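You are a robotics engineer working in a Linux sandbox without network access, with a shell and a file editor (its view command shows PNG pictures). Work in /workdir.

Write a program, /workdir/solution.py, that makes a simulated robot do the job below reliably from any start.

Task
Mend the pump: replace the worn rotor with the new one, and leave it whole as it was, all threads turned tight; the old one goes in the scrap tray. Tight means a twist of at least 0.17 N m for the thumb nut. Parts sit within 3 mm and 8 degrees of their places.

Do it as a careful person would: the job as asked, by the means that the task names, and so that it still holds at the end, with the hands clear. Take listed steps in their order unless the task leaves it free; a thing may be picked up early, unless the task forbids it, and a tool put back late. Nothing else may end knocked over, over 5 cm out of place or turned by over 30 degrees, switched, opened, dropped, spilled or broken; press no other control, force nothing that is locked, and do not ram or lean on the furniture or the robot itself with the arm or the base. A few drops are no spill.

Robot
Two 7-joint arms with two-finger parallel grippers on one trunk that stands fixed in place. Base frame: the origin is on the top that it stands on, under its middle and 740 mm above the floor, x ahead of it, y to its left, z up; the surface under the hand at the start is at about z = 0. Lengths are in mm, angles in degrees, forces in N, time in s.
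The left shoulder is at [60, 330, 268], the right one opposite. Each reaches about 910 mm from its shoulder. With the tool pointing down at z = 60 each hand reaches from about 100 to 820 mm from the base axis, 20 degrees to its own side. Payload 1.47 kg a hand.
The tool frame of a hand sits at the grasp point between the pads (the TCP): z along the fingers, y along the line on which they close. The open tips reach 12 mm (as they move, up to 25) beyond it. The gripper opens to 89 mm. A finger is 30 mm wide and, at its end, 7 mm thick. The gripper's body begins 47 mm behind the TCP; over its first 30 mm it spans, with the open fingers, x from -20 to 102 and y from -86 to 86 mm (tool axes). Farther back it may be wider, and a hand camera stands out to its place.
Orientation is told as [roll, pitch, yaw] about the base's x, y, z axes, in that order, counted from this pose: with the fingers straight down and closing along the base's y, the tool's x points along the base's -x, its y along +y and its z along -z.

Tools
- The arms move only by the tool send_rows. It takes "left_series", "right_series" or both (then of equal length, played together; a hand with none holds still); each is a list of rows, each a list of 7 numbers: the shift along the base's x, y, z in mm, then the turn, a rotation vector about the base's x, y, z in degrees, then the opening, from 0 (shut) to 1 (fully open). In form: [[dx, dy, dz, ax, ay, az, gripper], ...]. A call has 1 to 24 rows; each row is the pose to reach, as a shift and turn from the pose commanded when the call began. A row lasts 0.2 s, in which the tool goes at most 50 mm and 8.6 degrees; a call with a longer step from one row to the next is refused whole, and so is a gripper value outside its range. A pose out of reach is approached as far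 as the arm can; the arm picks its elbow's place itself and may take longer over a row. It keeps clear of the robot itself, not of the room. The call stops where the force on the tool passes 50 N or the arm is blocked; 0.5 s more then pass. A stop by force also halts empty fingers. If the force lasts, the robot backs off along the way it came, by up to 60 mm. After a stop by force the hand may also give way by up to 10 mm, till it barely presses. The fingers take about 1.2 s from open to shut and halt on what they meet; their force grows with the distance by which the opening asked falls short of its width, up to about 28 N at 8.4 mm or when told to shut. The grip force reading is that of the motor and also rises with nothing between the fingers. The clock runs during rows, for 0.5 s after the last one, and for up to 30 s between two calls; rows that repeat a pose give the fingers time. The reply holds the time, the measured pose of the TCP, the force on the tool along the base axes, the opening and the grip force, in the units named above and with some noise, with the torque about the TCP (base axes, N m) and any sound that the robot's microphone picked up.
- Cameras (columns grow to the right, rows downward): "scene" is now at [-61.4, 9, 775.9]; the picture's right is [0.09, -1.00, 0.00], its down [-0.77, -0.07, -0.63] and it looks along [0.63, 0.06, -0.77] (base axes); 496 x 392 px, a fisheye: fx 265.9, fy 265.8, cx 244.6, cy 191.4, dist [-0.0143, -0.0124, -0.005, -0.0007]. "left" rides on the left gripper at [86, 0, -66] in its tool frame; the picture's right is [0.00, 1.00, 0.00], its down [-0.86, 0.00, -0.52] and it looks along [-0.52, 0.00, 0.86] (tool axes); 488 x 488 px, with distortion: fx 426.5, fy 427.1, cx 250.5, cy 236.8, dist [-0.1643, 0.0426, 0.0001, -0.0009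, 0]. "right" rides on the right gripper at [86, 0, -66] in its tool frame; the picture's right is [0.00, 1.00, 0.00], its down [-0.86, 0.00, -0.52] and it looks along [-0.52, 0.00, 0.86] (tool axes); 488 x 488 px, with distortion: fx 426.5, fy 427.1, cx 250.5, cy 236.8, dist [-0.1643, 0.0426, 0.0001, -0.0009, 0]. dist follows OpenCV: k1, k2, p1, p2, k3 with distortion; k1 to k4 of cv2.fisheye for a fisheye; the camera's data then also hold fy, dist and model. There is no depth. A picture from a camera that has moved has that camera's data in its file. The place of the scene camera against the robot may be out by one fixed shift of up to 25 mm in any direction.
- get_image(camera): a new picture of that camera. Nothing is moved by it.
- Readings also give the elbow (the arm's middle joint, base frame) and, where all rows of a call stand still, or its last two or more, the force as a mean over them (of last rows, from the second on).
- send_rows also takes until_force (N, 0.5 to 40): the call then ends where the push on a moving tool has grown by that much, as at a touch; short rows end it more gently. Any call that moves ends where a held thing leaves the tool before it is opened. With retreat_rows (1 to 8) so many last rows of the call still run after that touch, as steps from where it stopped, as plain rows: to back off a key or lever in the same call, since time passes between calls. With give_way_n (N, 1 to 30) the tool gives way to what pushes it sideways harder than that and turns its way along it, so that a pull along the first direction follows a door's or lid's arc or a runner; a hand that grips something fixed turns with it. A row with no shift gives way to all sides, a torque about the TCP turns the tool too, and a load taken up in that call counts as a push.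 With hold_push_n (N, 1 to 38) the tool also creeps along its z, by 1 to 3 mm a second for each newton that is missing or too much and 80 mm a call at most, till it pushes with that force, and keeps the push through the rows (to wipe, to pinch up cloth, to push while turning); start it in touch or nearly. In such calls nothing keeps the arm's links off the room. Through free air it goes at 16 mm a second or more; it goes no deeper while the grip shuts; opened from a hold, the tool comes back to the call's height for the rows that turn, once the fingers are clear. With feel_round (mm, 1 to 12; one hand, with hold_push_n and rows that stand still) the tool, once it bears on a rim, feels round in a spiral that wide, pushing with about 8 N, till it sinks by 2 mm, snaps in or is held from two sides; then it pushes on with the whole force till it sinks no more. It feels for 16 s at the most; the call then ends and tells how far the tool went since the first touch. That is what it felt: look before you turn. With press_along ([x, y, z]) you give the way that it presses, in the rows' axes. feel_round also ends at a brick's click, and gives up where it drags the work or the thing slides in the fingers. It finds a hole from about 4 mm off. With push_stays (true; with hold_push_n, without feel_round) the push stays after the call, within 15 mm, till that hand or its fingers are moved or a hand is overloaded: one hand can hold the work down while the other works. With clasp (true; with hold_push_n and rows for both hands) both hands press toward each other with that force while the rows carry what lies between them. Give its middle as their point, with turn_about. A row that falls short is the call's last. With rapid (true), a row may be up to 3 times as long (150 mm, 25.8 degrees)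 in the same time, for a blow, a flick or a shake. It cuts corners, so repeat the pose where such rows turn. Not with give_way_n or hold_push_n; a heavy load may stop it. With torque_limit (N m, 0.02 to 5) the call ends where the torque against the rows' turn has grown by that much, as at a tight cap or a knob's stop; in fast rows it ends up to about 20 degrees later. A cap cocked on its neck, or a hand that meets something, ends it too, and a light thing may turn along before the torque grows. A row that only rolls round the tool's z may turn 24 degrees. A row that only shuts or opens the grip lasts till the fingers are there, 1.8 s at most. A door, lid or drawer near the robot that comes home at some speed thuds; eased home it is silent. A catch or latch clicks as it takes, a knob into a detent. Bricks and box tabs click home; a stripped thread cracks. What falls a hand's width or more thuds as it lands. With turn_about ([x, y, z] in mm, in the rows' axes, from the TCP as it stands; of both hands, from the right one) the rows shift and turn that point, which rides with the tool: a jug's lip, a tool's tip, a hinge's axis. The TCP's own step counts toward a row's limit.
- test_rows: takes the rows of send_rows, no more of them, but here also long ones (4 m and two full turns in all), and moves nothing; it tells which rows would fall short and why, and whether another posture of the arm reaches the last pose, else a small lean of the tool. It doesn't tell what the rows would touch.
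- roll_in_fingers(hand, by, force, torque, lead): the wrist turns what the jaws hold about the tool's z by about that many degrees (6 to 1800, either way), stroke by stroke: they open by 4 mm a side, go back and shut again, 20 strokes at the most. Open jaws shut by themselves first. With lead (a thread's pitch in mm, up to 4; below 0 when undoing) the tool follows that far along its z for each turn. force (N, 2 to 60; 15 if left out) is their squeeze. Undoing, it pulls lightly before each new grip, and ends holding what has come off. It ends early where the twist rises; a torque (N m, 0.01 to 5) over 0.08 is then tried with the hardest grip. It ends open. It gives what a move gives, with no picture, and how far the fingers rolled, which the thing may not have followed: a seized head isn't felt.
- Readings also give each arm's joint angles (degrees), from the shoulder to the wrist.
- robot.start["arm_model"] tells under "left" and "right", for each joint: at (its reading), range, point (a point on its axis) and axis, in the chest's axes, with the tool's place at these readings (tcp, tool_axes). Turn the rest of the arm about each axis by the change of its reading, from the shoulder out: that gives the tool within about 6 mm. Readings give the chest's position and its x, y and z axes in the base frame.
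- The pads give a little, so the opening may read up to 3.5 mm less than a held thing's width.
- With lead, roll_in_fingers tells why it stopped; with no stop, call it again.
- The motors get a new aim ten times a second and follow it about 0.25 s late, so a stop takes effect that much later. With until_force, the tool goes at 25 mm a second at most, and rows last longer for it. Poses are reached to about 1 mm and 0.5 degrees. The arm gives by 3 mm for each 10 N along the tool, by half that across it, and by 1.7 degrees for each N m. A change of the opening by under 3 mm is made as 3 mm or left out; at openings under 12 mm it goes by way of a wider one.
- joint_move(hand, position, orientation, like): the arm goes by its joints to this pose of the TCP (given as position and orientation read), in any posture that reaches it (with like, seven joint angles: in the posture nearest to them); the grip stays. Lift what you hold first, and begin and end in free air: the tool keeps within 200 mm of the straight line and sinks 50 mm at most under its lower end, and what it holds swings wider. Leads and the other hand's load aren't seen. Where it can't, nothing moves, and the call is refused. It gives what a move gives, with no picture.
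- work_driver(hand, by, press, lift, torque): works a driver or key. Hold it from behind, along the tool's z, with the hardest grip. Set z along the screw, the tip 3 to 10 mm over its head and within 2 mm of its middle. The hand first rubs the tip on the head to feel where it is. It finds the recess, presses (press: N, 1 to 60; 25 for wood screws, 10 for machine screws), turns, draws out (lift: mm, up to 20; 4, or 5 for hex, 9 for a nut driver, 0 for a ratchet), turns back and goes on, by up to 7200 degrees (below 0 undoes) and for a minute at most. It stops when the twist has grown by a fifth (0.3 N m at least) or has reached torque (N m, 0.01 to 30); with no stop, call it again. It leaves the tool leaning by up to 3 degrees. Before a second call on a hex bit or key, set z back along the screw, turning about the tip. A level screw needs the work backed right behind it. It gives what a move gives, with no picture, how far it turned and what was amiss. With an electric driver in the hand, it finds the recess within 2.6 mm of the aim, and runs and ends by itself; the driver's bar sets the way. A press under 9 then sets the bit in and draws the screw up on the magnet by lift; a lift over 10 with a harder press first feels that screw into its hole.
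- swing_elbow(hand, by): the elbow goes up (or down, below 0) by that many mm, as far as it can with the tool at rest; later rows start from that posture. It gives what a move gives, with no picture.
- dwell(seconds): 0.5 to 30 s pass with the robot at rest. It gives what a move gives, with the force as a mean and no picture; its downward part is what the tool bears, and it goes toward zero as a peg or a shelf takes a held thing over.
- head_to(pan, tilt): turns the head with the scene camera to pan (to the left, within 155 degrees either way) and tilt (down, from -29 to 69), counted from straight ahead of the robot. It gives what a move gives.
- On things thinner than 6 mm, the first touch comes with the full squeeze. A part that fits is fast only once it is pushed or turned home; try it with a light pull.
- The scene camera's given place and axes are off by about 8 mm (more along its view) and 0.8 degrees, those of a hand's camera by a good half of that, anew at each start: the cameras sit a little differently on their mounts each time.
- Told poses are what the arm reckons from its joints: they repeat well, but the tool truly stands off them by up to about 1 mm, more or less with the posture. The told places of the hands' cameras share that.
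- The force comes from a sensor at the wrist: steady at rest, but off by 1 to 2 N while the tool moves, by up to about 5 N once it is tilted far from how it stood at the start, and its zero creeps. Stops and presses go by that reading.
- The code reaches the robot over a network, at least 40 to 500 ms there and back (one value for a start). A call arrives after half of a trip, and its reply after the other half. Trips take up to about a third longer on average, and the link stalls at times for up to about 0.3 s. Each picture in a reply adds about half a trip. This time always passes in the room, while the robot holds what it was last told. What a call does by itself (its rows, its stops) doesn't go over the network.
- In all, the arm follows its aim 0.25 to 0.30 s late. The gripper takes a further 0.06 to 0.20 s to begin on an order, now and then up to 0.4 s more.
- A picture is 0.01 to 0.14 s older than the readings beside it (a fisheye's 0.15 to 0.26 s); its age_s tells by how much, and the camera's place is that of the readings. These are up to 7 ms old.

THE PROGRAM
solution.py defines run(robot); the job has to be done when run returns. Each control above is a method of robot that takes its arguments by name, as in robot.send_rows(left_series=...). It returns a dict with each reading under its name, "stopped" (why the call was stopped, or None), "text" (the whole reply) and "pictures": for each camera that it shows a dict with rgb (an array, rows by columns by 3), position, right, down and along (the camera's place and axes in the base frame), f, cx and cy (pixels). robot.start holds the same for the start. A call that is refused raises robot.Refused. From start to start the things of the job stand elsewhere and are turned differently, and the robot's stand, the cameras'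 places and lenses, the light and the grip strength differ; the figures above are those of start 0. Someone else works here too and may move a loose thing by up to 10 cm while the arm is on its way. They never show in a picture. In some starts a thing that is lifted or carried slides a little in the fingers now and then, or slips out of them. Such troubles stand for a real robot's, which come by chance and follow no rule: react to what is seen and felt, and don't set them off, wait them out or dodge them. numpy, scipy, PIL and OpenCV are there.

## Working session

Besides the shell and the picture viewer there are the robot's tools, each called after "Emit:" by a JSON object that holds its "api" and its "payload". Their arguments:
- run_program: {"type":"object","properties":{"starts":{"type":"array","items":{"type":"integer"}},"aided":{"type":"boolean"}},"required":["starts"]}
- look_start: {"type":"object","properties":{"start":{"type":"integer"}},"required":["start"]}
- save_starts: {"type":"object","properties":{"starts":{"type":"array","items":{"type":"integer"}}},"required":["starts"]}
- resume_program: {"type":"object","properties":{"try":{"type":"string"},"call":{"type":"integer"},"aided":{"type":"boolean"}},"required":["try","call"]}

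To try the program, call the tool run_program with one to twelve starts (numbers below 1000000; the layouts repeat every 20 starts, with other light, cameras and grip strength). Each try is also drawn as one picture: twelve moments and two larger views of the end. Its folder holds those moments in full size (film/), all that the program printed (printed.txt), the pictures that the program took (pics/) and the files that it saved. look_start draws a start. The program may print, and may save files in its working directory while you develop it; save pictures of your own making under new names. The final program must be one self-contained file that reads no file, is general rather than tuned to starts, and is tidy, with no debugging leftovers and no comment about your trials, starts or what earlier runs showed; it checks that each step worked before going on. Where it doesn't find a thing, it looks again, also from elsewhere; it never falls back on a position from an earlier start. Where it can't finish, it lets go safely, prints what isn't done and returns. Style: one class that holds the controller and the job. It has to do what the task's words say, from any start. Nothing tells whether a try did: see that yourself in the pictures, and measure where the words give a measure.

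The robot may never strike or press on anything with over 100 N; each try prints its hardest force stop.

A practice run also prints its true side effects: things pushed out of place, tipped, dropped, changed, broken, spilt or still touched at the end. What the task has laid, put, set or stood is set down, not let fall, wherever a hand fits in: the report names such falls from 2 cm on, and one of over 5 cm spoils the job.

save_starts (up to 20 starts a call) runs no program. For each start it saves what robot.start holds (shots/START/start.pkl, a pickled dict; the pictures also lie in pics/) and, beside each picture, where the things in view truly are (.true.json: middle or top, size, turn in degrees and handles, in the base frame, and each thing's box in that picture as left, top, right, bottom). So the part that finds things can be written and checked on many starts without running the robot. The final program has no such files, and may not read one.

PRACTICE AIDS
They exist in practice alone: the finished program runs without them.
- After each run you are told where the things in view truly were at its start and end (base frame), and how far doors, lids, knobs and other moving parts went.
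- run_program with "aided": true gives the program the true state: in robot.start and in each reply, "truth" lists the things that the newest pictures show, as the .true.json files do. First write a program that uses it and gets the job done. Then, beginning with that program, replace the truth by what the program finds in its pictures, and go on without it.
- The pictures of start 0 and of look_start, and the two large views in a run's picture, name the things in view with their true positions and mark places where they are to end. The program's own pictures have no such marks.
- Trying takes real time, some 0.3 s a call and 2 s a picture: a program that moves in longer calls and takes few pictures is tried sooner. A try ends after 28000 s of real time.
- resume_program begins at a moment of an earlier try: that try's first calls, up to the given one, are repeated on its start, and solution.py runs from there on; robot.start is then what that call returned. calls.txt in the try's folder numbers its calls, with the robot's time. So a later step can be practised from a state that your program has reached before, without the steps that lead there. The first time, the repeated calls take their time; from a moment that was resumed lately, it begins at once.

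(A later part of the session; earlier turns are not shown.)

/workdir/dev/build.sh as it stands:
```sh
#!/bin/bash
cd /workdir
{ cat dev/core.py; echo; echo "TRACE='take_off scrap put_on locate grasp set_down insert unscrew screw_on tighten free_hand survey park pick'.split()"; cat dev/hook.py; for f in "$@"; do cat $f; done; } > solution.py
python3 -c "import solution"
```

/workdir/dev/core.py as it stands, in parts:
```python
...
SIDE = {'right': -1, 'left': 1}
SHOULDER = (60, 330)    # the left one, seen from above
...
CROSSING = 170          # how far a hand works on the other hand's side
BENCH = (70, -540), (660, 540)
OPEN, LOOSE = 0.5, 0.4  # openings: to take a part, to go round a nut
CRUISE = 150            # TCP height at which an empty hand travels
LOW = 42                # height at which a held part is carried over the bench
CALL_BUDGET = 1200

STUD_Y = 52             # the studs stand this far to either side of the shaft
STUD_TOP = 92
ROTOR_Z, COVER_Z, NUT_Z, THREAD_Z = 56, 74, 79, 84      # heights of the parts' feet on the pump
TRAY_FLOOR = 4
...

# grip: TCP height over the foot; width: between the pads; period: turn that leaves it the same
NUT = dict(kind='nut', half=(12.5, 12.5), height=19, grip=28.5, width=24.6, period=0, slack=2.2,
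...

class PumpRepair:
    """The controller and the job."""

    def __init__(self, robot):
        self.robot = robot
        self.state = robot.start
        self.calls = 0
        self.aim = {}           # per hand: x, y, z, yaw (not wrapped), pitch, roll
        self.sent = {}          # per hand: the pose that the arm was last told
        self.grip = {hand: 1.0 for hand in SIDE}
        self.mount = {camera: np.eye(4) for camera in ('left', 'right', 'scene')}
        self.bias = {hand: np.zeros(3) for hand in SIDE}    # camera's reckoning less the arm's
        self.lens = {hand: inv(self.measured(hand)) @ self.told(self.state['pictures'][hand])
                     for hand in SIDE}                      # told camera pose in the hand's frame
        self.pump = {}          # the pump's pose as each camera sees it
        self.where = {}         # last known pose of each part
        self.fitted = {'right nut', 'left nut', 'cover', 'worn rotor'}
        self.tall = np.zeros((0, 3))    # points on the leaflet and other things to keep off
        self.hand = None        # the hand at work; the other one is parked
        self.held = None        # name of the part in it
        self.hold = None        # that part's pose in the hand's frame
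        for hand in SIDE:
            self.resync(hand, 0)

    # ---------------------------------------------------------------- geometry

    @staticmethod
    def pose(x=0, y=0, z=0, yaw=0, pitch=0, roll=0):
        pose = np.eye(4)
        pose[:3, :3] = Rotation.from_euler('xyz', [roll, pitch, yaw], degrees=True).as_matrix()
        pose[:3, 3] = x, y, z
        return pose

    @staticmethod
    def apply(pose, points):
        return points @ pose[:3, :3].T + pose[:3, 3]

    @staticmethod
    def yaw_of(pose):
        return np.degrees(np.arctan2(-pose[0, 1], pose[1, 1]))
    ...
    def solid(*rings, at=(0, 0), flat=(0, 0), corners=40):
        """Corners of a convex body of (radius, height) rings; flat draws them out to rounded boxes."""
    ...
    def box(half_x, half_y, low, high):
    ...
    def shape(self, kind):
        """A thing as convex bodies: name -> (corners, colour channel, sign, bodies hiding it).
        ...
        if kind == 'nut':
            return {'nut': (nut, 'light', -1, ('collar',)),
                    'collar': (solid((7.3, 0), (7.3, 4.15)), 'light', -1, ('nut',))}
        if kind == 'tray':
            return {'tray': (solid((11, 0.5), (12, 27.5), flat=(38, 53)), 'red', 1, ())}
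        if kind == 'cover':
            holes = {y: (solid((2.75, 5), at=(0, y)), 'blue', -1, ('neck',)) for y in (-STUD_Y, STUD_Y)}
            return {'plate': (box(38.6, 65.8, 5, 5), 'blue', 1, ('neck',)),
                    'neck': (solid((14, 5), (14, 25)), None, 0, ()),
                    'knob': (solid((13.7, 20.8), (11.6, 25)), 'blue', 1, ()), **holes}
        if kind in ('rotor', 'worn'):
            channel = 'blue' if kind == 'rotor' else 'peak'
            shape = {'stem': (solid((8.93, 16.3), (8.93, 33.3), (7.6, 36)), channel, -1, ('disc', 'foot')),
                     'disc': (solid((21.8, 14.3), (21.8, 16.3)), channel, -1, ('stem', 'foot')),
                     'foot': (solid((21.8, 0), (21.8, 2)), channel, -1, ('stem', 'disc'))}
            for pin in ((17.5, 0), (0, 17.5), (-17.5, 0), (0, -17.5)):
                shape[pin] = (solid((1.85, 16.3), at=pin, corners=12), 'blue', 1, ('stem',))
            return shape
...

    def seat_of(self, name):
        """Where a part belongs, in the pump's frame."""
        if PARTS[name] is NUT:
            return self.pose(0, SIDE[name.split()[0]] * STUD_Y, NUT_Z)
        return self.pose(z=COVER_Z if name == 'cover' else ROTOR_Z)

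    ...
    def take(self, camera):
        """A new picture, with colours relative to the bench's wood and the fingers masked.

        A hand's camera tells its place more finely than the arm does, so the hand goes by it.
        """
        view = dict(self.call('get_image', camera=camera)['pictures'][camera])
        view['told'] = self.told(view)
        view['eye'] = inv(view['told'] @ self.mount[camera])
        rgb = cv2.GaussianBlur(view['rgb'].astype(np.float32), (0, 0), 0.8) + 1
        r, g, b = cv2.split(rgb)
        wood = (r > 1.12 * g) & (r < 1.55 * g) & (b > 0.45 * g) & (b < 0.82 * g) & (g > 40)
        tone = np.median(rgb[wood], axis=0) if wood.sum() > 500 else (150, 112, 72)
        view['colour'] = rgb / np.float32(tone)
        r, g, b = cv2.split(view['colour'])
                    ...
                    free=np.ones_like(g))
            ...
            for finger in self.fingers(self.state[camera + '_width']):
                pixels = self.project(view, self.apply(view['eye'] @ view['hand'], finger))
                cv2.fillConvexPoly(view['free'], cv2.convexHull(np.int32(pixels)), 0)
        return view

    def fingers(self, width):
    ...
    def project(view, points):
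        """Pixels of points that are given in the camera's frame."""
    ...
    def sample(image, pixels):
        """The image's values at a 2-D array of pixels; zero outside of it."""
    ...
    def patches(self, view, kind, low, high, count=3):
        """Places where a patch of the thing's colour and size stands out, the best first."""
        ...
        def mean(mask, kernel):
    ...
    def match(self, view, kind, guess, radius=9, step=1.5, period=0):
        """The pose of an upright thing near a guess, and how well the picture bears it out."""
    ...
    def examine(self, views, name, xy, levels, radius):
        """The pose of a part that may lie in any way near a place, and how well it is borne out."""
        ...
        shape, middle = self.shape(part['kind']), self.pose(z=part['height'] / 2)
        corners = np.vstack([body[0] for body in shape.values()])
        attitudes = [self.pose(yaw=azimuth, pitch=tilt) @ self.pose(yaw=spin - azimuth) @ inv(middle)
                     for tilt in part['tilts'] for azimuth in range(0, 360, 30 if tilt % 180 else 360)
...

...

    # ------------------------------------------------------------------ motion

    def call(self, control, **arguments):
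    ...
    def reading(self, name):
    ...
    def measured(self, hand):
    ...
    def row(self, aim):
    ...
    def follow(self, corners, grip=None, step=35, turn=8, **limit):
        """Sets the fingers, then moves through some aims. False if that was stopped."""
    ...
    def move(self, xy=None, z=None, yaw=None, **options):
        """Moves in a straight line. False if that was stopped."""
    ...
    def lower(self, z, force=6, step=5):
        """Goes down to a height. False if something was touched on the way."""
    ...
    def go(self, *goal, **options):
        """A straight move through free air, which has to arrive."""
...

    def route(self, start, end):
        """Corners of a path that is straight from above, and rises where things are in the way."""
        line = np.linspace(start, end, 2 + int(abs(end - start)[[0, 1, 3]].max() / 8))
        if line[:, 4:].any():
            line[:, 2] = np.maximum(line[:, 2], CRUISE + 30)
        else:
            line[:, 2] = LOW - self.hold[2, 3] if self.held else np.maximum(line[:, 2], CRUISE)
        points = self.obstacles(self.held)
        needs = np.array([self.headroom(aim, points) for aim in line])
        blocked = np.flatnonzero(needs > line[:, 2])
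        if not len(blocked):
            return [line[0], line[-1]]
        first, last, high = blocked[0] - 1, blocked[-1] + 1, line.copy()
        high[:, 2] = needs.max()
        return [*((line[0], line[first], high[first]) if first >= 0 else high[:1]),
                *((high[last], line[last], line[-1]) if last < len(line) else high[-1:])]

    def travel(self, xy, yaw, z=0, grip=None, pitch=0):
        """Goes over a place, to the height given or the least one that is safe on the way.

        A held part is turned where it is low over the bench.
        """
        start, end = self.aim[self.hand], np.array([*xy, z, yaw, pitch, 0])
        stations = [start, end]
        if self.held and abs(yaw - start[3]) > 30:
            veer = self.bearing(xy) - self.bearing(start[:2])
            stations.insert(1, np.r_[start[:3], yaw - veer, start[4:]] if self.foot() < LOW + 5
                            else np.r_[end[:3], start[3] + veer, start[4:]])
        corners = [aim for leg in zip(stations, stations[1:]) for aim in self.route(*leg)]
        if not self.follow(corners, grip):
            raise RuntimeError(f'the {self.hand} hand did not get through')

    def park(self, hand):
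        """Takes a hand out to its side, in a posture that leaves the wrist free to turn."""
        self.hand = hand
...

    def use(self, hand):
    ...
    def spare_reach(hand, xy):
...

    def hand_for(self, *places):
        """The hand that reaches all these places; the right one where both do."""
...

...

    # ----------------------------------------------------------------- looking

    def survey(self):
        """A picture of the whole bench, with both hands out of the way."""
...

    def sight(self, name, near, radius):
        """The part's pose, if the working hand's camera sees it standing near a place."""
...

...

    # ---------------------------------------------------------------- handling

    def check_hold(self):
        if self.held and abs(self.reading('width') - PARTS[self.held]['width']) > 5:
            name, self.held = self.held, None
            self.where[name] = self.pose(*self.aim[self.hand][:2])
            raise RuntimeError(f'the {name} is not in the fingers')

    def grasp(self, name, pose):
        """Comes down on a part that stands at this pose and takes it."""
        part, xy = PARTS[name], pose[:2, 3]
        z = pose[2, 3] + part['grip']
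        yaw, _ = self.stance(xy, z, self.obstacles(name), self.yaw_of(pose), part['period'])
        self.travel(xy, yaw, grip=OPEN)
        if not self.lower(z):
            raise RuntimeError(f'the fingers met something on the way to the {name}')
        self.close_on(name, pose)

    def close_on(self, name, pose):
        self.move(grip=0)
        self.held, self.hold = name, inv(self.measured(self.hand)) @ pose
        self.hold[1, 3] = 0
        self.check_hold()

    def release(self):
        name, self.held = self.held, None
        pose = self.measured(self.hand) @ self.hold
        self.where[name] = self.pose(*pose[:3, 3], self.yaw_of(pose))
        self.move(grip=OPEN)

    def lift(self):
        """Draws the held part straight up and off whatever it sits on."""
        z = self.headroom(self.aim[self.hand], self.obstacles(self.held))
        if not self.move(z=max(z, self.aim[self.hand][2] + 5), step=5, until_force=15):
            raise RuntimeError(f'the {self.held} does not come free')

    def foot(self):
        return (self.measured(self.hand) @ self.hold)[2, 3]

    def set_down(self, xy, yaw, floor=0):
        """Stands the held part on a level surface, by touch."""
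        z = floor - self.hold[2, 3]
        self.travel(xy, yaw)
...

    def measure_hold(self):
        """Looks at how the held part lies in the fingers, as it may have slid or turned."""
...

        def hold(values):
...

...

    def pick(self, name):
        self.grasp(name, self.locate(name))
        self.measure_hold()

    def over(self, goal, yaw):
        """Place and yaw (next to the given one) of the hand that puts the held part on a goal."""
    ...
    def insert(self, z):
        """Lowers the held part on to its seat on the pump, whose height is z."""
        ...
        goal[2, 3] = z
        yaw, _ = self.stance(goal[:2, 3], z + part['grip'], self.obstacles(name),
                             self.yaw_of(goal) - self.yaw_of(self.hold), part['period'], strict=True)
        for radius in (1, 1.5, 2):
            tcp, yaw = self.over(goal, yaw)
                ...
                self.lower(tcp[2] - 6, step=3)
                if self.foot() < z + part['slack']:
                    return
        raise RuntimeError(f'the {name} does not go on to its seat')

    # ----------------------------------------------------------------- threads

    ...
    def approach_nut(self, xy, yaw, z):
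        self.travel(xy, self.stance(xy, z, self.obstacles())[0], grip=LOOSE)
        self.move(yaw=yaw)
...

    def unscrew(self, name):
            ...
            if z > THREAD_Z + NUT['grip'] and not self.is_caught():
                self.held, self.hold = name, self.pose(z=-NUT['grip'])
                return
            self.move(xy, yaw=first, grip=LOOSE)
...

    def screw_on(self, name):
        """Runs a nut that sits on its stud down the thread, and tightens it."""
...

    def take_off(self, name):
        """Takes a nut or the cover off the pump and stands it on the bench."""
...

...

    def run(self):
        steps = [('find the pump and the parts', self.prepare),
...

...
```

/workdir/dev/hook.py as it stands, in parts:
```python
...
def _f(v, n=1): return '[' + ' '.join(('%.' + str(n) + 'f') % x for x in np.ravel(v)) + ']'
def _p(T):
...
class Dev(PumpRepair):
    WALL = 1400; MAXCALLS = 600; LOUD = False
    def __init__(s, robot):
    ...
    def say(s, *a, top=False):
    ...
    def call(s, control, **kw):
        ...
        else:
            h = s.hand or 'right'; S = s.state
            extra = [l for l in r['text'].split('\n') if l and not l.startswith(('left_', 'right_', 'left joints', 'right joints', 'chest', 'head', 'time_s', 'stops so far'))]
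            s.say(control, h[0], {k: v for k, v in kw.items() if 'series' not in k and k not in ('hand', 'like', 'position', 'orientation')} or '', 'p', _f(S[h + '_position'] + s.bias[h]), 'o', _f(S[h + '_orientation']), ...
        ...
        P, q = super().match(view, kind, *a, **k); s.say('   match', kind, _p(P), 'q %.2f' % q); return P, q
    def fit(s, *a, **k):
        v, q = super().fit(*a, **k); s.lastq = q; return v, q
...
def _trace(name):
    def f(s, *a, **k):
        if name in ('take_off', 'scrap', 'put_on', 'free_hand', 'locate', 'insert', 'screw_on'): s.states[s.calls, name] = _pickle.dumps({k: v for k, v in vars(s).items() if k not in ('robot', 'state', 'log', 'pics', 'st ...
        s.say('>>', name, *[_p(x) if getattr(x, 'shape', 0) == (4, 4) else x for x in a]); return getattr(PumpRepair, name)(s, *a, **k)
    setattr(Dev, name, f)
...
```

```bash
cd /workdir; python3 - <<'EOF'
s=open('dev/core.py').read()
def rep(a,b):
    global s
    assert s.count(a)==1,(a,s.count(a))
    s=s.replace(a,b)
def between(a,b,new):
    global s
    i=s.index(a); j=s.index(b,i); s=s[:i]+new+s[j:]

between("# grip: TCP height over","class PumpRepair",'''# grip: TCP height over the foot; width: between the pads; period: turn that leaves it the same;
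# slack: how much too high it may seem on its seat; tilts: the ways in which it can come to rest
NUT = dict(kind='nut', half=(12.5, 12.5), height=19, grip=28.5, width=24.6, period=0,
           slack=2.2, tilts=(0, 40, 90))
COVER = dict(kind='cover', half=(39, 66), height=25, grip=33, width=28.2, period=180,
             slack=5, tilts=(0, 12, 40))
ROTOR = dict(kind='rotor', half=(23, 23), height=36, grip=45, width=17.9, period=90,
             slack=4, tilts=(0, 20, 40, 90, 127, 180))
TRAY = dict(kind='tray', half=(50, 65), height=28, grip=90, period=180)
PARTS = {'right nut': NUT, 'left nut': NUT, 'cover': COVER, 'new rotor': ROTOR,
         'worn rotor': dict(ROTOR, kind='worn'), 'tray': TRAY}

# The gripper as boxes in the hand's frame: x from, x to, half width, z from, z to.
# The fingers' half widths count from their pads.
FINGERS = ((-15, 15, 7.5, -25, -10), (-15, 15, 14, -10, 8), (-16, 16, 32, 8, 47))
PALM = ((-102, 20, 62, 47, 75), (-102, 50, 55, 75, 130), (-60, 60, 60, 130, 300))


''')
rep("BENCH = (70, -540), (660, 540)\n","BENCH = (70, -540), (660, 540)\nSPAN = 89               # between the open pads\n")
rep("CRUISE = 150            # TCP height at which an empty hand travels\n","CRUISE = 150            # TCP height at which an empty hand travels\nLOOKOUT = 250           # TCP height for a wide view\n")
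rep("""        self.hold = None        # that part's pose in the hand's frame
""","""        self.hold = None        # that part's pose in the hand's frame
        self.gap = 0            # the opening with which it was taken
""")
rep('''    @staticmethod
    def wrap(''','''    @staticmethod
    def tilt_of(pose):
        return np.degrees(np.arccos(np.clip(pose[2, 2], -1, 1)))

    @staticmethod
    def wrap(''')
rep("""                    'neck': (solid((14, 5), (14, 25)), None, 0, ()),
""","""                    'slab': (box(*COVER['half'], 0, 5), None, 0, ()),
                    'neck': (solid((14, 5), (14, 25)), None, 0, ()),
""")
rep('''    def seat_of(self, name):''','''    def bulk(self, name):
        """All the corners of a part."""
        return np.vstack([body[0] for body in self.shape(PARTS[name]['kind']).values()])

    def seat_of(self, name):''')
rep("""        corners = np.vstack([body[0] for body in shape.values()])
""","""        corners = self.bulk(name)
""")
rep("""                pixels = self.project(view, self.apply(view['eye'] @ view['hand'], finger))
                cv2.fillConvexPoly(view['free'], cv2.convexHull(np.int32(pixels)), 0)
        return view
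""","""                self.blank(view, self.apply(view['hand'], finger))
        return view

    def blank(self, view, corners):
        \"\"\"Masks the part of a picture that a convex body covers.\"\"\"
        pixels = self.project(view, self.apply(view['eye'], corners))
        cv2.fillConvexPoly(view['free'], cv2.convexHull(np.int32(pixels)), 0)
""")
rep("""    # ------------------------------------------------------------------ motion
""",'''    def shows_hole(self, view, pose):
        """Whether a nut that seems to stand at this pose has its threaded hole uppermost."""
        hole, face = (self.sample(view['light'], self.project(view, self.apply(
            view['eye'] @ pose, self.solid((radius, NUT['height']))))[None]).mean() for radius in (1, 5))
        return hole < 0.6 * face

    # ------------------------------------------------------------------ motion
''')

between("    def route(self","    def park(self",'''    def route(self, start, end):
        """Corners of a path that is straight from above, and rises where things are in the way."""
        line = np.linspace(start, end, 2 + int(abs(end - start)[[0, 1, 3, 4]].max() / 8))
        if self.held:
            line[:, 2] = LOW - min(self.underside(start[4]), self.underside(end[4]))
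        else:
            line[:, 2] = np.maximum(line[:, 2], CRUISE)
        needs = self.headroom(line)
        blocked = np.flatnonzero(needs > line[:, 2])
        if not len(blocked):
            return [line[0], line[-1]]
        first, last, high = blocked[0] - 1, blocked[-1] + 1, line.copy()
        high[:, 2] = needs.max()
        return [*((line[0], line[first], high[first]) if first >= 0 else high[:1]),
                *((high[last], line[last], line[-1]) if last < len(line) else high[-1:])]

    def travel(self, xy, yaw, pitch=0, z=0, grip=None, strict=True):
        """Goes over a place, to the height given or the least one that is safe on the way.

        A held part is turned where it is low over the bench.
        """
        start, end = self.aim[self.hand], np.array([*xy, z, yaw, pitch, 0])
        stations = [start, end]
        if self.held and abs(yaw - start[3]) > 30:
            veer = self.bearing(xy) - self.bearing(start[:2])
            if self.foot() < LOW + 5 and not start[4]:
                stations.insert(1, np.r_[start[:3], yaw - veer, 0, 0])
            else:
                stations.insert(1, np.r_[end[:3], start[3] + veer, 0, 0])
        corners = [aim for leg in zip(stations, stations[1:]) for aim in self.route(*leg)]
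        if not self.follow(corners, grip) and strict:
            raise RuntimeError(f'the {self.hand} hand did not get through')

''')

between("    def hand_for(self","    # ----------------------------------------------------------------- looking",'''    def hand_for(self, xy):
        """The hand that reaches a place; the right one where both do."""
        return max(SIDE, key=lambda hand: min(0, self.spare_reach(hand, xy)))

    def obstacles(self, *ignored):
        """Points on all that the gripper and what it holds have to keep off."""
        pump = self.pump['right']
        blocks = [(pump, (60, 100), 4), (pump, (49, 75), 56), (pump, (46, 67), COVER_Z)]
        blocks += [(pump @ self.pose(y=side * STUD_Y), (4, 4), STUD_TOP) for side in (-1, 1)]
        if 'robot' not in ignored:
            blocks += [(self.pose(SHOULDER[0], side * SHOULDER[1]), (60, 60), 350) for side in (-1, 1)]
            blocks.append((self.pose(5), (45, 45), 350))
        for name, pose in self.where.items():
            if name == 'cover' and name not in ignored:
                blocks += [(pose, COVER['half'], 5), (pose, (14, 14), COVER['height'])]
            elif name not in ignored:
                blocks.append((pose, PARTS[name]['half'], PARTS[name]['height']))
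        points = [self.tall]
        for pose, half, height in blocks:
            grid = np.meshgrid(*(np.linspace(-h, h, int(h / 4) + 1) for h in half),
                               np.linspace(0, height, 4))
            points.append(self.apply(pose, np.reshape(grid, (3, -1)).T))
        return np.vstack(points)

    @staticmethod
    def gripper(opening=OPEN * SPAN):
        """The boxes that hold the gripper, by their lowest and highest corners."""
        boxes = np.vstack([np.add(FINGERS, [0, 0, opening / 2, 0, 0]), PALM])
        return zip(boxes[:, [0, 2, 3]] * [1, -1, 1], boxes[:, [1, 2, 4]])

    def clearance(self, pose, points, opening=OPEN * SPAN):
        """The least distance between the gripper at a pose and some points."""
        points = self.apply(inv(pose), points)
        return min(norm(points - points.clip(low, high), axis=1).min(initial=99)
                   for low, high in self.gripper(opening))

    def underside(self, pitch):
        """The height of the held part's lowest point over the TCP."""
        return self.apply(self.pose(pitch=pitch) @ self.hold, self.bulk(self.held))[:, 2].min()

    def headroom(self, aims):
        """For each aim, the least TCP height at which gripper and load pass over all things."""
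        bodies = [(self.box(1, 1, -1, 1) * (high - low) / 2 + (high + low) / 2, 8)
                  for low, high in self.gripper()]
        if self.held:
            bodies.append((self.apply(self.hold, self.bulk(self.held)), 20))
        points, heights = self.obstacles(self.held, 'robot'), []
        for x, y, _, yaw, pitch, _ in aims:
            local = self.apply(inv(self.pose(x, y, 0, yaw)), points[norm(points[:, :2] - (x, y), axis=1) < 330])
            needs = []
            for corners, gap in bodies:
                corners = self.apply(self.pose(pitch=pitch), corners)
                low, high = corners.min(0), corners.max(0)
                below = np.all((local[:, :2] > low[:2] - gap) & (local[:, :2] < high[:2] + gap), axis=1)
                needs.append(local[below, 2].max(initial=0) - low[2] + 7)
            heights.append(max(needs))
        return np.array(heights)

    def yaws(self, xy, square, turns):
        """Those of the yaws square + turn that the wrist can take at a place, by their turns.

        Each comes with its distance from the wrist's easiest one.
        """
        side, bearing = SIDE[self.hand], self.bearing(xy)
        swings = {turn: side * (square + turn - bearing) % 360 for turn in turns}
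        return [(turn, bearing + side * swing, abs(swing - 55))
                for turn, swing in swings.items() if 20 <= swing <= 340]

    def stances(self, xy, z, points, square=0, costs=None, pitch=0):
        """The hand's yaws at a place and the room that each leaves it, the best first.

        costs tells by which turns they may differ from square, and how much less each is liked.
        """
        costs = costs or self.squarely(NUT)
        points = points[norm(points[:, :2] - xy, axis=1) < (330 if pitch else 170)]
        options = []
        for turn, yaw, strain in self.yaws(xy, square, costs):
            room = self.clearance(self.pose(*xy, z, yaw, pitch), points)
            options.append((costs[turn] + 0.03 * strain - min(room, 22), yaw, room))
        return [option[1:] for option in sorted(options)]

    def stance(self, *place, **options):
        return self.stances(*place, **options)[0][0]

    @staticmethod
    def squarely(part):
        """Costs that favour taking a part square to its sides."""
        return {turn: 9 * bool(turn % (part['period'] or 15)) for turn in range(0, 360, 15)}

    def reachable(self, aims):
        """The first of some aims that the arm can take."""
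        for aim in aims[:40]:
            over = np.r_[aim[:2], aim[2] + 80, aim[3:]]
            rows = [self.row(step) for step in (*np.linspace(self.aim[self.hand], over, 16)[1:], aim)]
            if 'fall short' not in self.call('test_rows', **{self.hand + '_series': rows})['text']:
                return aim
        raise RuntimeError(f'the {self.hand} hand does not get there')

    def free_spot(self, name):
        """A clear place for a part near the pump, in the scene camera's sight, and a yaw."""
        part, pump = PARTS[name], self.pump[self.hand]
        points = self.obstacles(name)
        spots = np.mgrid[130:560:12, -450:450:12].reshape(2, -1).T
        gap = cKDTree(points[:, :2]).query(spots)[0]
        spots = spots[(gap > max(50, norm(part['half']) + 18)) & (self.spare_reach(self.hand, spots) > 15)]
        spare = np.maximum(*(self.spare_reach(hand, spots) for hand in SIDE))
        cost = (norm(spots - self.aim[self.hand][:2], axis=1) + 0.5 * np.maximum(spots[:, 0] - pump[0, 3], 0)
                + 1.5 * np.maximum(100 - spare, 0) + 1.5 * np.maximum(180 - norm(spots, axis=1), 0))
        for spot in spots[np.argsort(cost)][:300]:
            yaw, room = self.stances(spot, part['grip'], points, self.aim[self.hand][3], self.squarely(part))[0]
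            if room > 20:
                return spot, yaw
        raise RuntimeError(f'there is no free place for the {name}')

    @staticmethod
    def righting(axis):
        """The pitch that best rights a part whose axis is given in the hand's frame, and the tilt left."""
        lean = np.degrees(np.arctan2(axis[0], axis[2]))
        pitch = np.clip(-lean, -30, 45)
        return pitch, abs(lean + pitch)

    def awkward_grasps(self, name, pose):
        """Aims that take a part which lies askew or close to something, the best first, and an opening.

        A knob or stem is taken along its axis; a nut, or a rotor that lies, from any side.
        """
        part, axis = PARTS[name], pose[:3, 2]
        by_waist = part is not COVER and self.tilt_of(pose) > 60
        handle = self.apply(pose, np.array([0, 0, 10 if by_waist else part['grip'] - 17]))
        opening = 12 + (2 * part['half'][0] if by_waist else part['width'])
        floor = self.apply(pose, self.bulk(name))[:, 2].min()
        points = self.obstacles(name)
        points = points[norm(points[:, :2] - handle[:2], axis=1) < 330]
        tips, options = self.box(15, opening / 2 + 7, -25, -25), []
        for _, yaw, strain in self.yaws(handle, np.degrees(np.arctan2(axis[1], axis[0])), range(0, 360, 15)):
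            for pitch in range(-30, 61, 10):
                turn = self.pose(yaw=yaw, pitch=pitch)
                seen = axis @ turn[:3, :3]
                skew = np.degrees(np.arcsin(abs(seen[1])))
                if 20 < skew < 70 or not (by_waist or part is NUT or seen[2] > 0.98):
                    continue
                for aside, depth in ((x, z) for x in (0, -5, 5, -9, 9) for z in (17, 20, 22)):
                    tcp = handle + turn[:3, :3] @ (aside, 0, depth)
                    if self.apply(turn, tips)[:, 2].min() + tcp[2] < floor + 1.5:
                        continue
                    room = self.clearance(self.pose(*tcp, yaw, pitch), points, opening)
                    cost = (0.2 * max(self.righting(seen)[1], 10) + 0.3 * skew + 0.1 * abs(aside)
                            + 0.3 * depth + 0.02 * abs(pitch) + 0.005 * strain - 2 * min(room, 6))
                    if room > 1:
                        options.append((cost, *tcp, yaw, pitch, 0))
        best = {}
        for option in sorted(options):
            best.setdefault(option[4:6], np.array(option[1:]))
        return list(best.values()), opening

''')

between("    def sight(self","    # ---------------------------------------------------------------- handling",'''    def look(self, name, xy, height=CRUISE, across=False):
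        """A picture of a place, or another one from across it. A nut's twin is masked."""
        part, square = PARTS[name], self.yaw_of(self.where.get(name, np.eye(4)))
        self.use(self.hand_for(xy))
        costs = self.squarely(part)
        if across:
            square, costs = self.aim[self.hand][3], {turn: abs(turn - 180) / 6 for turn in range(75, 286, 15)}
        z = part['grip'] if height == CRUISE else height - 60
        self.travel(xy, self.stance(xy, z, self.obstacles(name), square, costs), z=height,
                    grip=OPEN if height == CRUISE else 1.0, strict=False)
        view = self.take(self.hand)
        for other, pose in self.where.items():
            if other != name and PARTS[other] is part:
                self.blank(view, self.apply(pose, self.solid((14, 2), (14, 20))))
        return view

    def likely_places(self, name):
        """Where to look for a part: where it was, on the pump, and wherever its colour is seen."""
        kind, pump = PARTS[name]['kind'], self.pump['right'][:2, 3]

        def around(xy):
            return self.patches(self.look(name, xy, LOOKOUT), kind, xy - 220, xy + 220)

        if name in self.where:
            yield self.where[name][:2, 3]
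            yield from around(self.where[name][:2, 3])
        yield pump
        for pan in (0, 15):
            self.call('head_to', pan=pan, tilt=62)
            yield from self.patches(self.survey(), kind, *BENCH, count=4)
        for side in ((110, 0), (0, -170), (-130, 0), (0, 170)):
            yield from around(pump + side)

    def is_on_pump(self, xy):
        return np.all(abs(self.apply(inv(self.pump['right']), np.r_[xy, 0])[:2]) < (50, 76))

    def inspect(self, name, xy):
        """Looks closely for a part at a place: its pose, how well that is borne out, and a view."""
        part = PARTS[name]
        if self.is_on_pump(xy) and part is not TRAY:
            xy = self.pump['right'][:2, 3]
            views = [self.look(name, xy, 200), self.look(name, xy, 200, across=True)]
            return *self.examine(views, name, xy, range(62, 87, 6), 72), views[1]
        for _ in range(3):
            view = self.look(name, xy)
            places = self.patches(view, part['kind'], xy - 130, xy + 130)
            if not places:
                break
            place = min(places, key=lambda place: norm(place - xy))
            radius, step = (24, 3) if part['period'] == 180 else (9, 1.5)
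            pose, quality = self.match(view, part['kind'], self.pose(*place), radius, step, part['period'])
            if quality > 0.45:
                place = pose[:2, 3]
            if norm(place - xy) < (10 if quality > 0.45 else 30):
                if quality < 0.75 and part is not TRAY:
                    views = [view, self.look(name, place, across=True)]
                    pose, quality = self.examine(views, name, place, [2], radius + 9)
                return pose, quality, view
            xy = place
        return None, 0, None

    def locate(self, name):
        """Finds a loose part, however it lies, and ends over it."""
        part, tried = PARTS[name], []
        for xy in self.likely_places(name):
            mark = self.pump['right'][:2, 3] if self.is_on_pump(xy) else xy
            if sum(norm(mark - other) < 20 for other in tried) > (0 if self.is_on_pump(xy) else 1):
                continue
            tried.append(mark)
            pose, quality, view = self.inspect(name, xy)
            if quality < 0.5:
                continue
            if part is NUT and self.tilt_of(pose) < 20 and self.shows_hole(view, pose):
                pose = pose @ self.pose(z=NUT['height'], pitch=180)
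            if part is COVER and abs(self.wrap(self.yaw_of(pose) - self.yaw_of(self.where[name]))) > 90:
                pose = pose @ self.pose(yaw=180)
            if self.tilt_of(pose) < (3 if part is COVER else 8) and pose[2, 3] < 2:
                middle = self.apply(pose, np.array([0, 0, part['height'] / 2]))
                pose = self.pose(*middle[:2], 0, self.yaw_of(pose))
            self.where[name] = pose
            return pose
        raise RuntimeError(f'the {name} is not to be found')

''')

between("    def check_hold(self","    def measure_hold(self",'''    def check_hold(self):
        if self.held and self.reading('width') < self.gap - 8:
            name = self.held
            self.let_go(0)
            raise RuntimeError(f'the {name} is not in the fingers')

    def let_go(self, z):
        """Notes that the held part now stands below the hand, at a height."""
        pose = self.measured(self.hand) @ self.hold
        middle = self.apply(pose, np.array([0, 0, PARTS[self.held]['height'] / 2]))
        self.where[self.held] = self.pose(*middle[:2], z, self.yaw_of(pose))
        self.held = None

    def grasp(self, name, pose):
        """Comes down on a part that stands at this pose and takes it."""
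        part, xy = PARTS[name], pose[:2, 3]
        z = pose[2, 3] + part['grip']
        yaw = self.stance(xy, z, self.obstacles(name), self.yaw_of(pose), self.squarely(part))
        self.close_on(name, pose, np.r_[xy, z, yaw, 0, 0], OPEN, part['width'] - 4, part['width'] + 4)

    def close_on(self, name, pose, aim, grip, least, most):
        """Takes a part from an aim. The fingers have to halt between two openings."""
        self.travel(aim[:2], *aim[3:5], grip=grip)
        if not self.lower(aim[2]):
            raise RuntimeError(f'the fingers met something on the way to the {name}')
        self.move(grip=0)
        self.gap = self.reading('width')
        if not least < self.gap < most:
            self.move(grip=grip)
            raise RuntimeError(f'the fingers did not get hold of the {name}')
        self.held, self.hold = name, inv(self.measured(self.hand)) @ pose
        self.hold[1, 3] -= self.apply(self.hold, np.array([0, 0, PARTS[name]['grip'] - 17]))[1]

    def release(self, z):
        self.let_go(z)
        self.move(grip=max(OPEN, (self.gap + 14) / SPAN))

    def lift(self):
        """Draws the held part straight up and off whatever it sits on."""
        name, aim = self.held, self.aim[self.hand]
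        z = max(self.headroom([aim])[0], aim[2] + 5)
        if not self.move(z=z, step=5, until_force=15):
            self.lower(aim[2])
            self.release(self.foot())
            raise RuntimeError(f'the {name} does not come free')

    def foot(self):
        return (self.measured(self.hand) @ self.hold)[2, 3]

    def set_down(self, xy, yaw, pitch=0, floor=0):
        """Stands the held part on a level surface, by touch."""
        z = floor - self.underside(pitch)
        self.travel(xy, yaw, pitch)
        if not self.lower(z + 10) or self.lower(z - 12, 3, 3):
            self.tall = np.vstack([self.tall, np.r_[xy, 30]])
            raise RuntimeError(f'the {self.held} did not come to stand where it should')
        self.release(floor)
        self.go(z=CRUISE)

    def put_aside(self):
        """Sets the held part on a free place, as nearly upright as the hand can lean."""
        xy, yaw = self.free_spot(self.held)
        pitch, _ = self.righting(self.hold[:3, 2])
        if abs(pitch) < 4:
            pitch = 0
        else:
            z = -self.underside(pitch)
            options = self.stances(xy, z, self.obstacles(self.held), pitch=pitch)
            yaw = self.reachable([np.r_[xy, z, yaw, pitch, 0] for yaw, room in options if room > 8])[3]
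        self.set_down(xy, yaw, pitch)

    def is_handy(self, name, pose):
        """Whether a part stands upright on the bench, with room for the hand."""
        xy, part = pose[:2, 3], PARTS[name]
        room = self.stances(xy, part['grip'], self.obstacles(name), self.yaw_of(pose), self.squarely(part))[0][1]
        return self.tilt_of(pose) < 1 and pose[2, 3] < 1 and room > 3 and self.spare_reach(self.hand, xy) > -15

    def is_seated(self, name, pose):
        off = inv(self.pump['right'] @ self.seat_of(name)) @ pose
        play = PARTS[name]['slack'] + (THREAD_Z - NUT_Z if PARTS[name] is NUT else 0)
        return norm(off[:2, 3]) < 3 and off[2, 3] < play and self.tilt_of(off) < (20 if PARTS[name] is NUT else 4)

    def is_scrapped(self, name, pose):
        middle = self.apply(inv(self.where['tray']) @ pose, np.array([0, 0, PARTS[name]['height'] / 2]))
        return name == 'worn rotor' and np.all(abs(middle) < (35, 50, 30))

    def stand_up(self, name):
        """Finds a loose part and, unless it has fallen into its place, sees that it can be taken."""
        for _ in range(6):
            pose = self.locate(name)
            if self.is_seated(name, pose):
                self.fitted.add(name)
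            if name in self.fitted or self.is_scrapped(name, pose) or self.is_handy(name, pose):
                return pose
            aims, opening = self.awkward_grasps(name, pose)
            self.close_on(name, pose, self.reachable(aims), opening / SPAN, opening - 26, opening - 4)
            self.lift()
            self.put_aside()
        raise RuntimeError(f'the {name} cannot be stood up')

''')
rep('''    def pick(self, name):
        self.grasp(name, self.locate(name))
        self.measure_hold()

''','')
rep("""        yaw, _ = self.stance(goal[:2, 3], z + part['grip'], self.obstacles(name),
                             self.yaw_of(goal) - self.yaw_of(self.hold), part['period'], strict=True)
""","""        costs = {turn: 20 * (part is COVER and turn > 0) for turn in range(0, 360, part['period'] or 15)}
        yaw = self.stance(goal[:2, 3], z + part['grip'], self.obstacles(name),
                          self.yaw_of(goal) - self.yaw_of(self.hold), costs)
""")
rep("""                if self.foot() < z + part['slack']:
                    return
""","""                if self.foot() < z + part['slack']:
                    self.release(z)
                    self.fitted.add(name)
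                    return
""")
rep("self.stance(xy, z, self.obstacles())[0], grip=LOOSE)","self.stance(xy, z, self.obstacles()), grip=LOOSE)")
rep("""                self.held, self.hold = name, self.pose(z=-NUT['grip'])
""","""                self.held, self.hold, self.gap = name, self.pose(z=-NUT['grip']), NUT['width']
""")
between("    def take_off(self","    def run(self)",'''    def remove(self, name):
        """Takes a part off the pump and lifts it clear."""
        self.use(self.hand_for(self.pump['right'][:2, 3]))
        if PARTS[name] is NUT:
            self.unscrew(name)
        else:
            self.grasp(name, self.pump[self.hand] @ self.seat_of(name))
        self.fitted.discard(name)
        self.lift()

    def take_off(self, name):
        """Stands a nut or the cover on the bench."""
        if name not in self.fitted:
            self.stand_up(name)
        if name in self.fitted:
            self.remove(name)
            self.put_aside()

    def scrap(self, name):
        """Stands the worn rotor in the tray."""
        if name not in self.fitted and self.is_scrapped(name, self.stand_up(name)):
            return
        xy = self.locate('tray')[:2, 3]
        if name in self.fitted:
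            self.remove(name)
        else:
            self.grasp(name, self.stand_up(name))
        yaw = self.stance(xy, TRAY_FLOOR + ROTOR['grip'], self.obstacles(name, 'tray'))
        self.travel(xy, yaw)
        tray, quality = self.match(self.take(self.hand), 'tray', self.where['tray'], 15, 3, 12)
        if quality < 0.3:
            raise RuntimeError('the tray is no longer there')
        self.where['tray'] = tray
        self.set_down(tray[:2, 3], yaw, floor=TRAY_FLOOR)

    def put_on(self, name):
        """Fits a part to the pump; a nut is also screwed tight."""
        if name not in self.fitted:
            pose = self.stand_up(name)
        if name not in self.fitted:
            self.grasp(name, pose)
            self.measure_hold()
            self.insert(THREAD_Z if PARTS[name] is NUT else self.seat_of(name)[2, 3])
        if PARTS[name] is NUT:
            self.screw_on(name)
        self.go(z=max(CRUISE, self.aim[self.hand][2]))

    def free_hand(self):
        """After a mishap: stands what is held on the bench and lifts the hand clear."""
        if self.held:
            self.put_aside()
        if self.hand:
            self.move(grip=max(OPEN, self.grip[self.hand]))
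            self.move(z=max(CRUISE, self.aim[self.hand][2]))

''')
open('dev/core.py','w').write(s)
EOF
sed -i "s/TRACE='[^']*'/TRACE='take_off scrap put_on locate inspect stand_up close_on set_down insert unscrew screw_on tighten free_hand survey park'/" dev/build.sh
python3 - <<'EOF'
s=open('/workdir/dev/hook.py').read()
s=s.replace("""    def fit(s,""","""    def examine(s, views, name, *a, **k):
        t = _time.process_time(); P, q = super().examine(views, name, *a, **k); s.say('   examine', name, _p(P), 'tilt %.0f q %.2f (%.0f s)' % (s.tilt_of(P), q, _time.process_time() - t), top=s.TELL); return P, q
    def fit(s,""")
s=s.replace("LOUD = False","LOUD = False; TELL = False")
s=s.replace("""        else:
            h = s.hand or 'right'""","""        elif control == 'test_rows':
            s.say('test_rows', _f(list(kw.values())[0][-1], 0), r['text'][:150].replace('\\n', ' '))
        else:
            h = s.hand or 'right'""")
s=s.replace("_p(x) if getattr(x, 'shape', 0) == (4, 4) else x","_p(x) if getattr(x, 'shape', 0) == (4, 4) else '%.2f' % x if isinstance(x, float) else x")
open('/workdir/dev/hook.py','w').write(s)
EOF
cat > dev/drop.py <<'EOF'

import random as _r
TRUE={'nut':'thumb nut','cover':'pump cover','rotor':'new rotor','worn':'worn rotor'}
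class Drop(Dev):
    """injects drops at a random row of a carry"""
    P=0.5; HIGH=0.6; fuse=None; washeld=None; WALL=2400; MAXCALLS=1100; lost=None
    LIMIT={'nut':2,'cover':2,'rotor':1,'worn':1}
    def call(s,control,**kw):
        if not hasattr(s,'rng'): s.rng=_r.Random(int(sum(s.state['right_position'])*1000+s.robot.start['pictures']['scene']['rgb'].sum())); s.count={}
        if s.held!=s.washeld:
            s.washeld=s.held; s.fuse=None
            if s.held and s.count.get(s.held,0)<s.LIMIT[PARTS[s.held]['kind']] and s.rng.random()<s.P:
                s.fuse=s.rng.uniform(1.5,8)+s.state['time_s']; s.high=s.rng.random()<s.HIGH
        if control=='send_rows' and s.held and s.fuse is not None:
            key=s.hand+'_series'; rows=kw[key]; k=int(max(0,(s.fuse-s.state['time_s']-0.3)/0.2))
            if s.high:
                ks=[i for i,r in enumerate(rows) if s.foot()+r[2]>70]
                k=s.rng.choice(ks) if ks and 'until_force' not in kw else (len(rows)-1 if ks and s.rng.random()<0.3 and rows[-1][2]>0 else 99)
            if k<len(rows)+2:
                k=min(k,len(rows)-1); rows=[list(r) for r in rows[:k+2]]; g=(s.gap+6)/89
                for r in rows[k:]: r[6]=g
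                kw[key]=rows; s.fuse=None; s.count[s.held]=s.count.get(s.held,0)+1
                r=super().call(control,**kw); s.lost=s.held
                s.say('DROP',s.held,_f(s.reading('position')-s.pump['right'][:3,3],0),top=True)
                s.grip[s.hand]=0; r=super().call(control,**{key:[[0]*7]}); r['stopped']='the held thing left the tool'
                return r
        r=super().call(control,**kw)
        return r
    def locate(s,name):
        n=s.calls
        try: pose=super().locate(name)
        except RuntimeError:
            ts=[t for t in s.truth if t['name']==TRUE.get(PARTS[name]['kind']) and 'centre' in t]; s.say('NOTFOUND',name,[(t['centre'],t['tilt']) for t in ts],top=True); raise
        ts=[t for t in s.truth or [] if t['name']==TRUE.get(PARTS[name]['kind']) and 'centre' in t]
        if ts:
            mid=s.apply(pose,np.array([0,0,PARTS[name]['height']/2])); t=min(ts,key=lambda t:norm(mid-t['centre'])); e=norm(mid-t['centre']); de=abs(s.tilt_of(pose)-t['tilt'])
            if s.lost==name or t['tilt']>2 or e>3 or de>8:
                s.say('FOUND',name,'at',_f(t['centre']-s.pump['right'][:3,3],0),'tilt',t['tilt'],'in',s.calls-n,'calls',('WRONG e %.1f tilt %.0f'%(e,s.tilt_of(pose)) if e>3 or de>8 else ''),top=True)
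        s.lost=None
        return pose
def run(robot): Drop(robot).run()
EOF
bash dev/build.sh dev/drop.py
```

```text
(no output)
```

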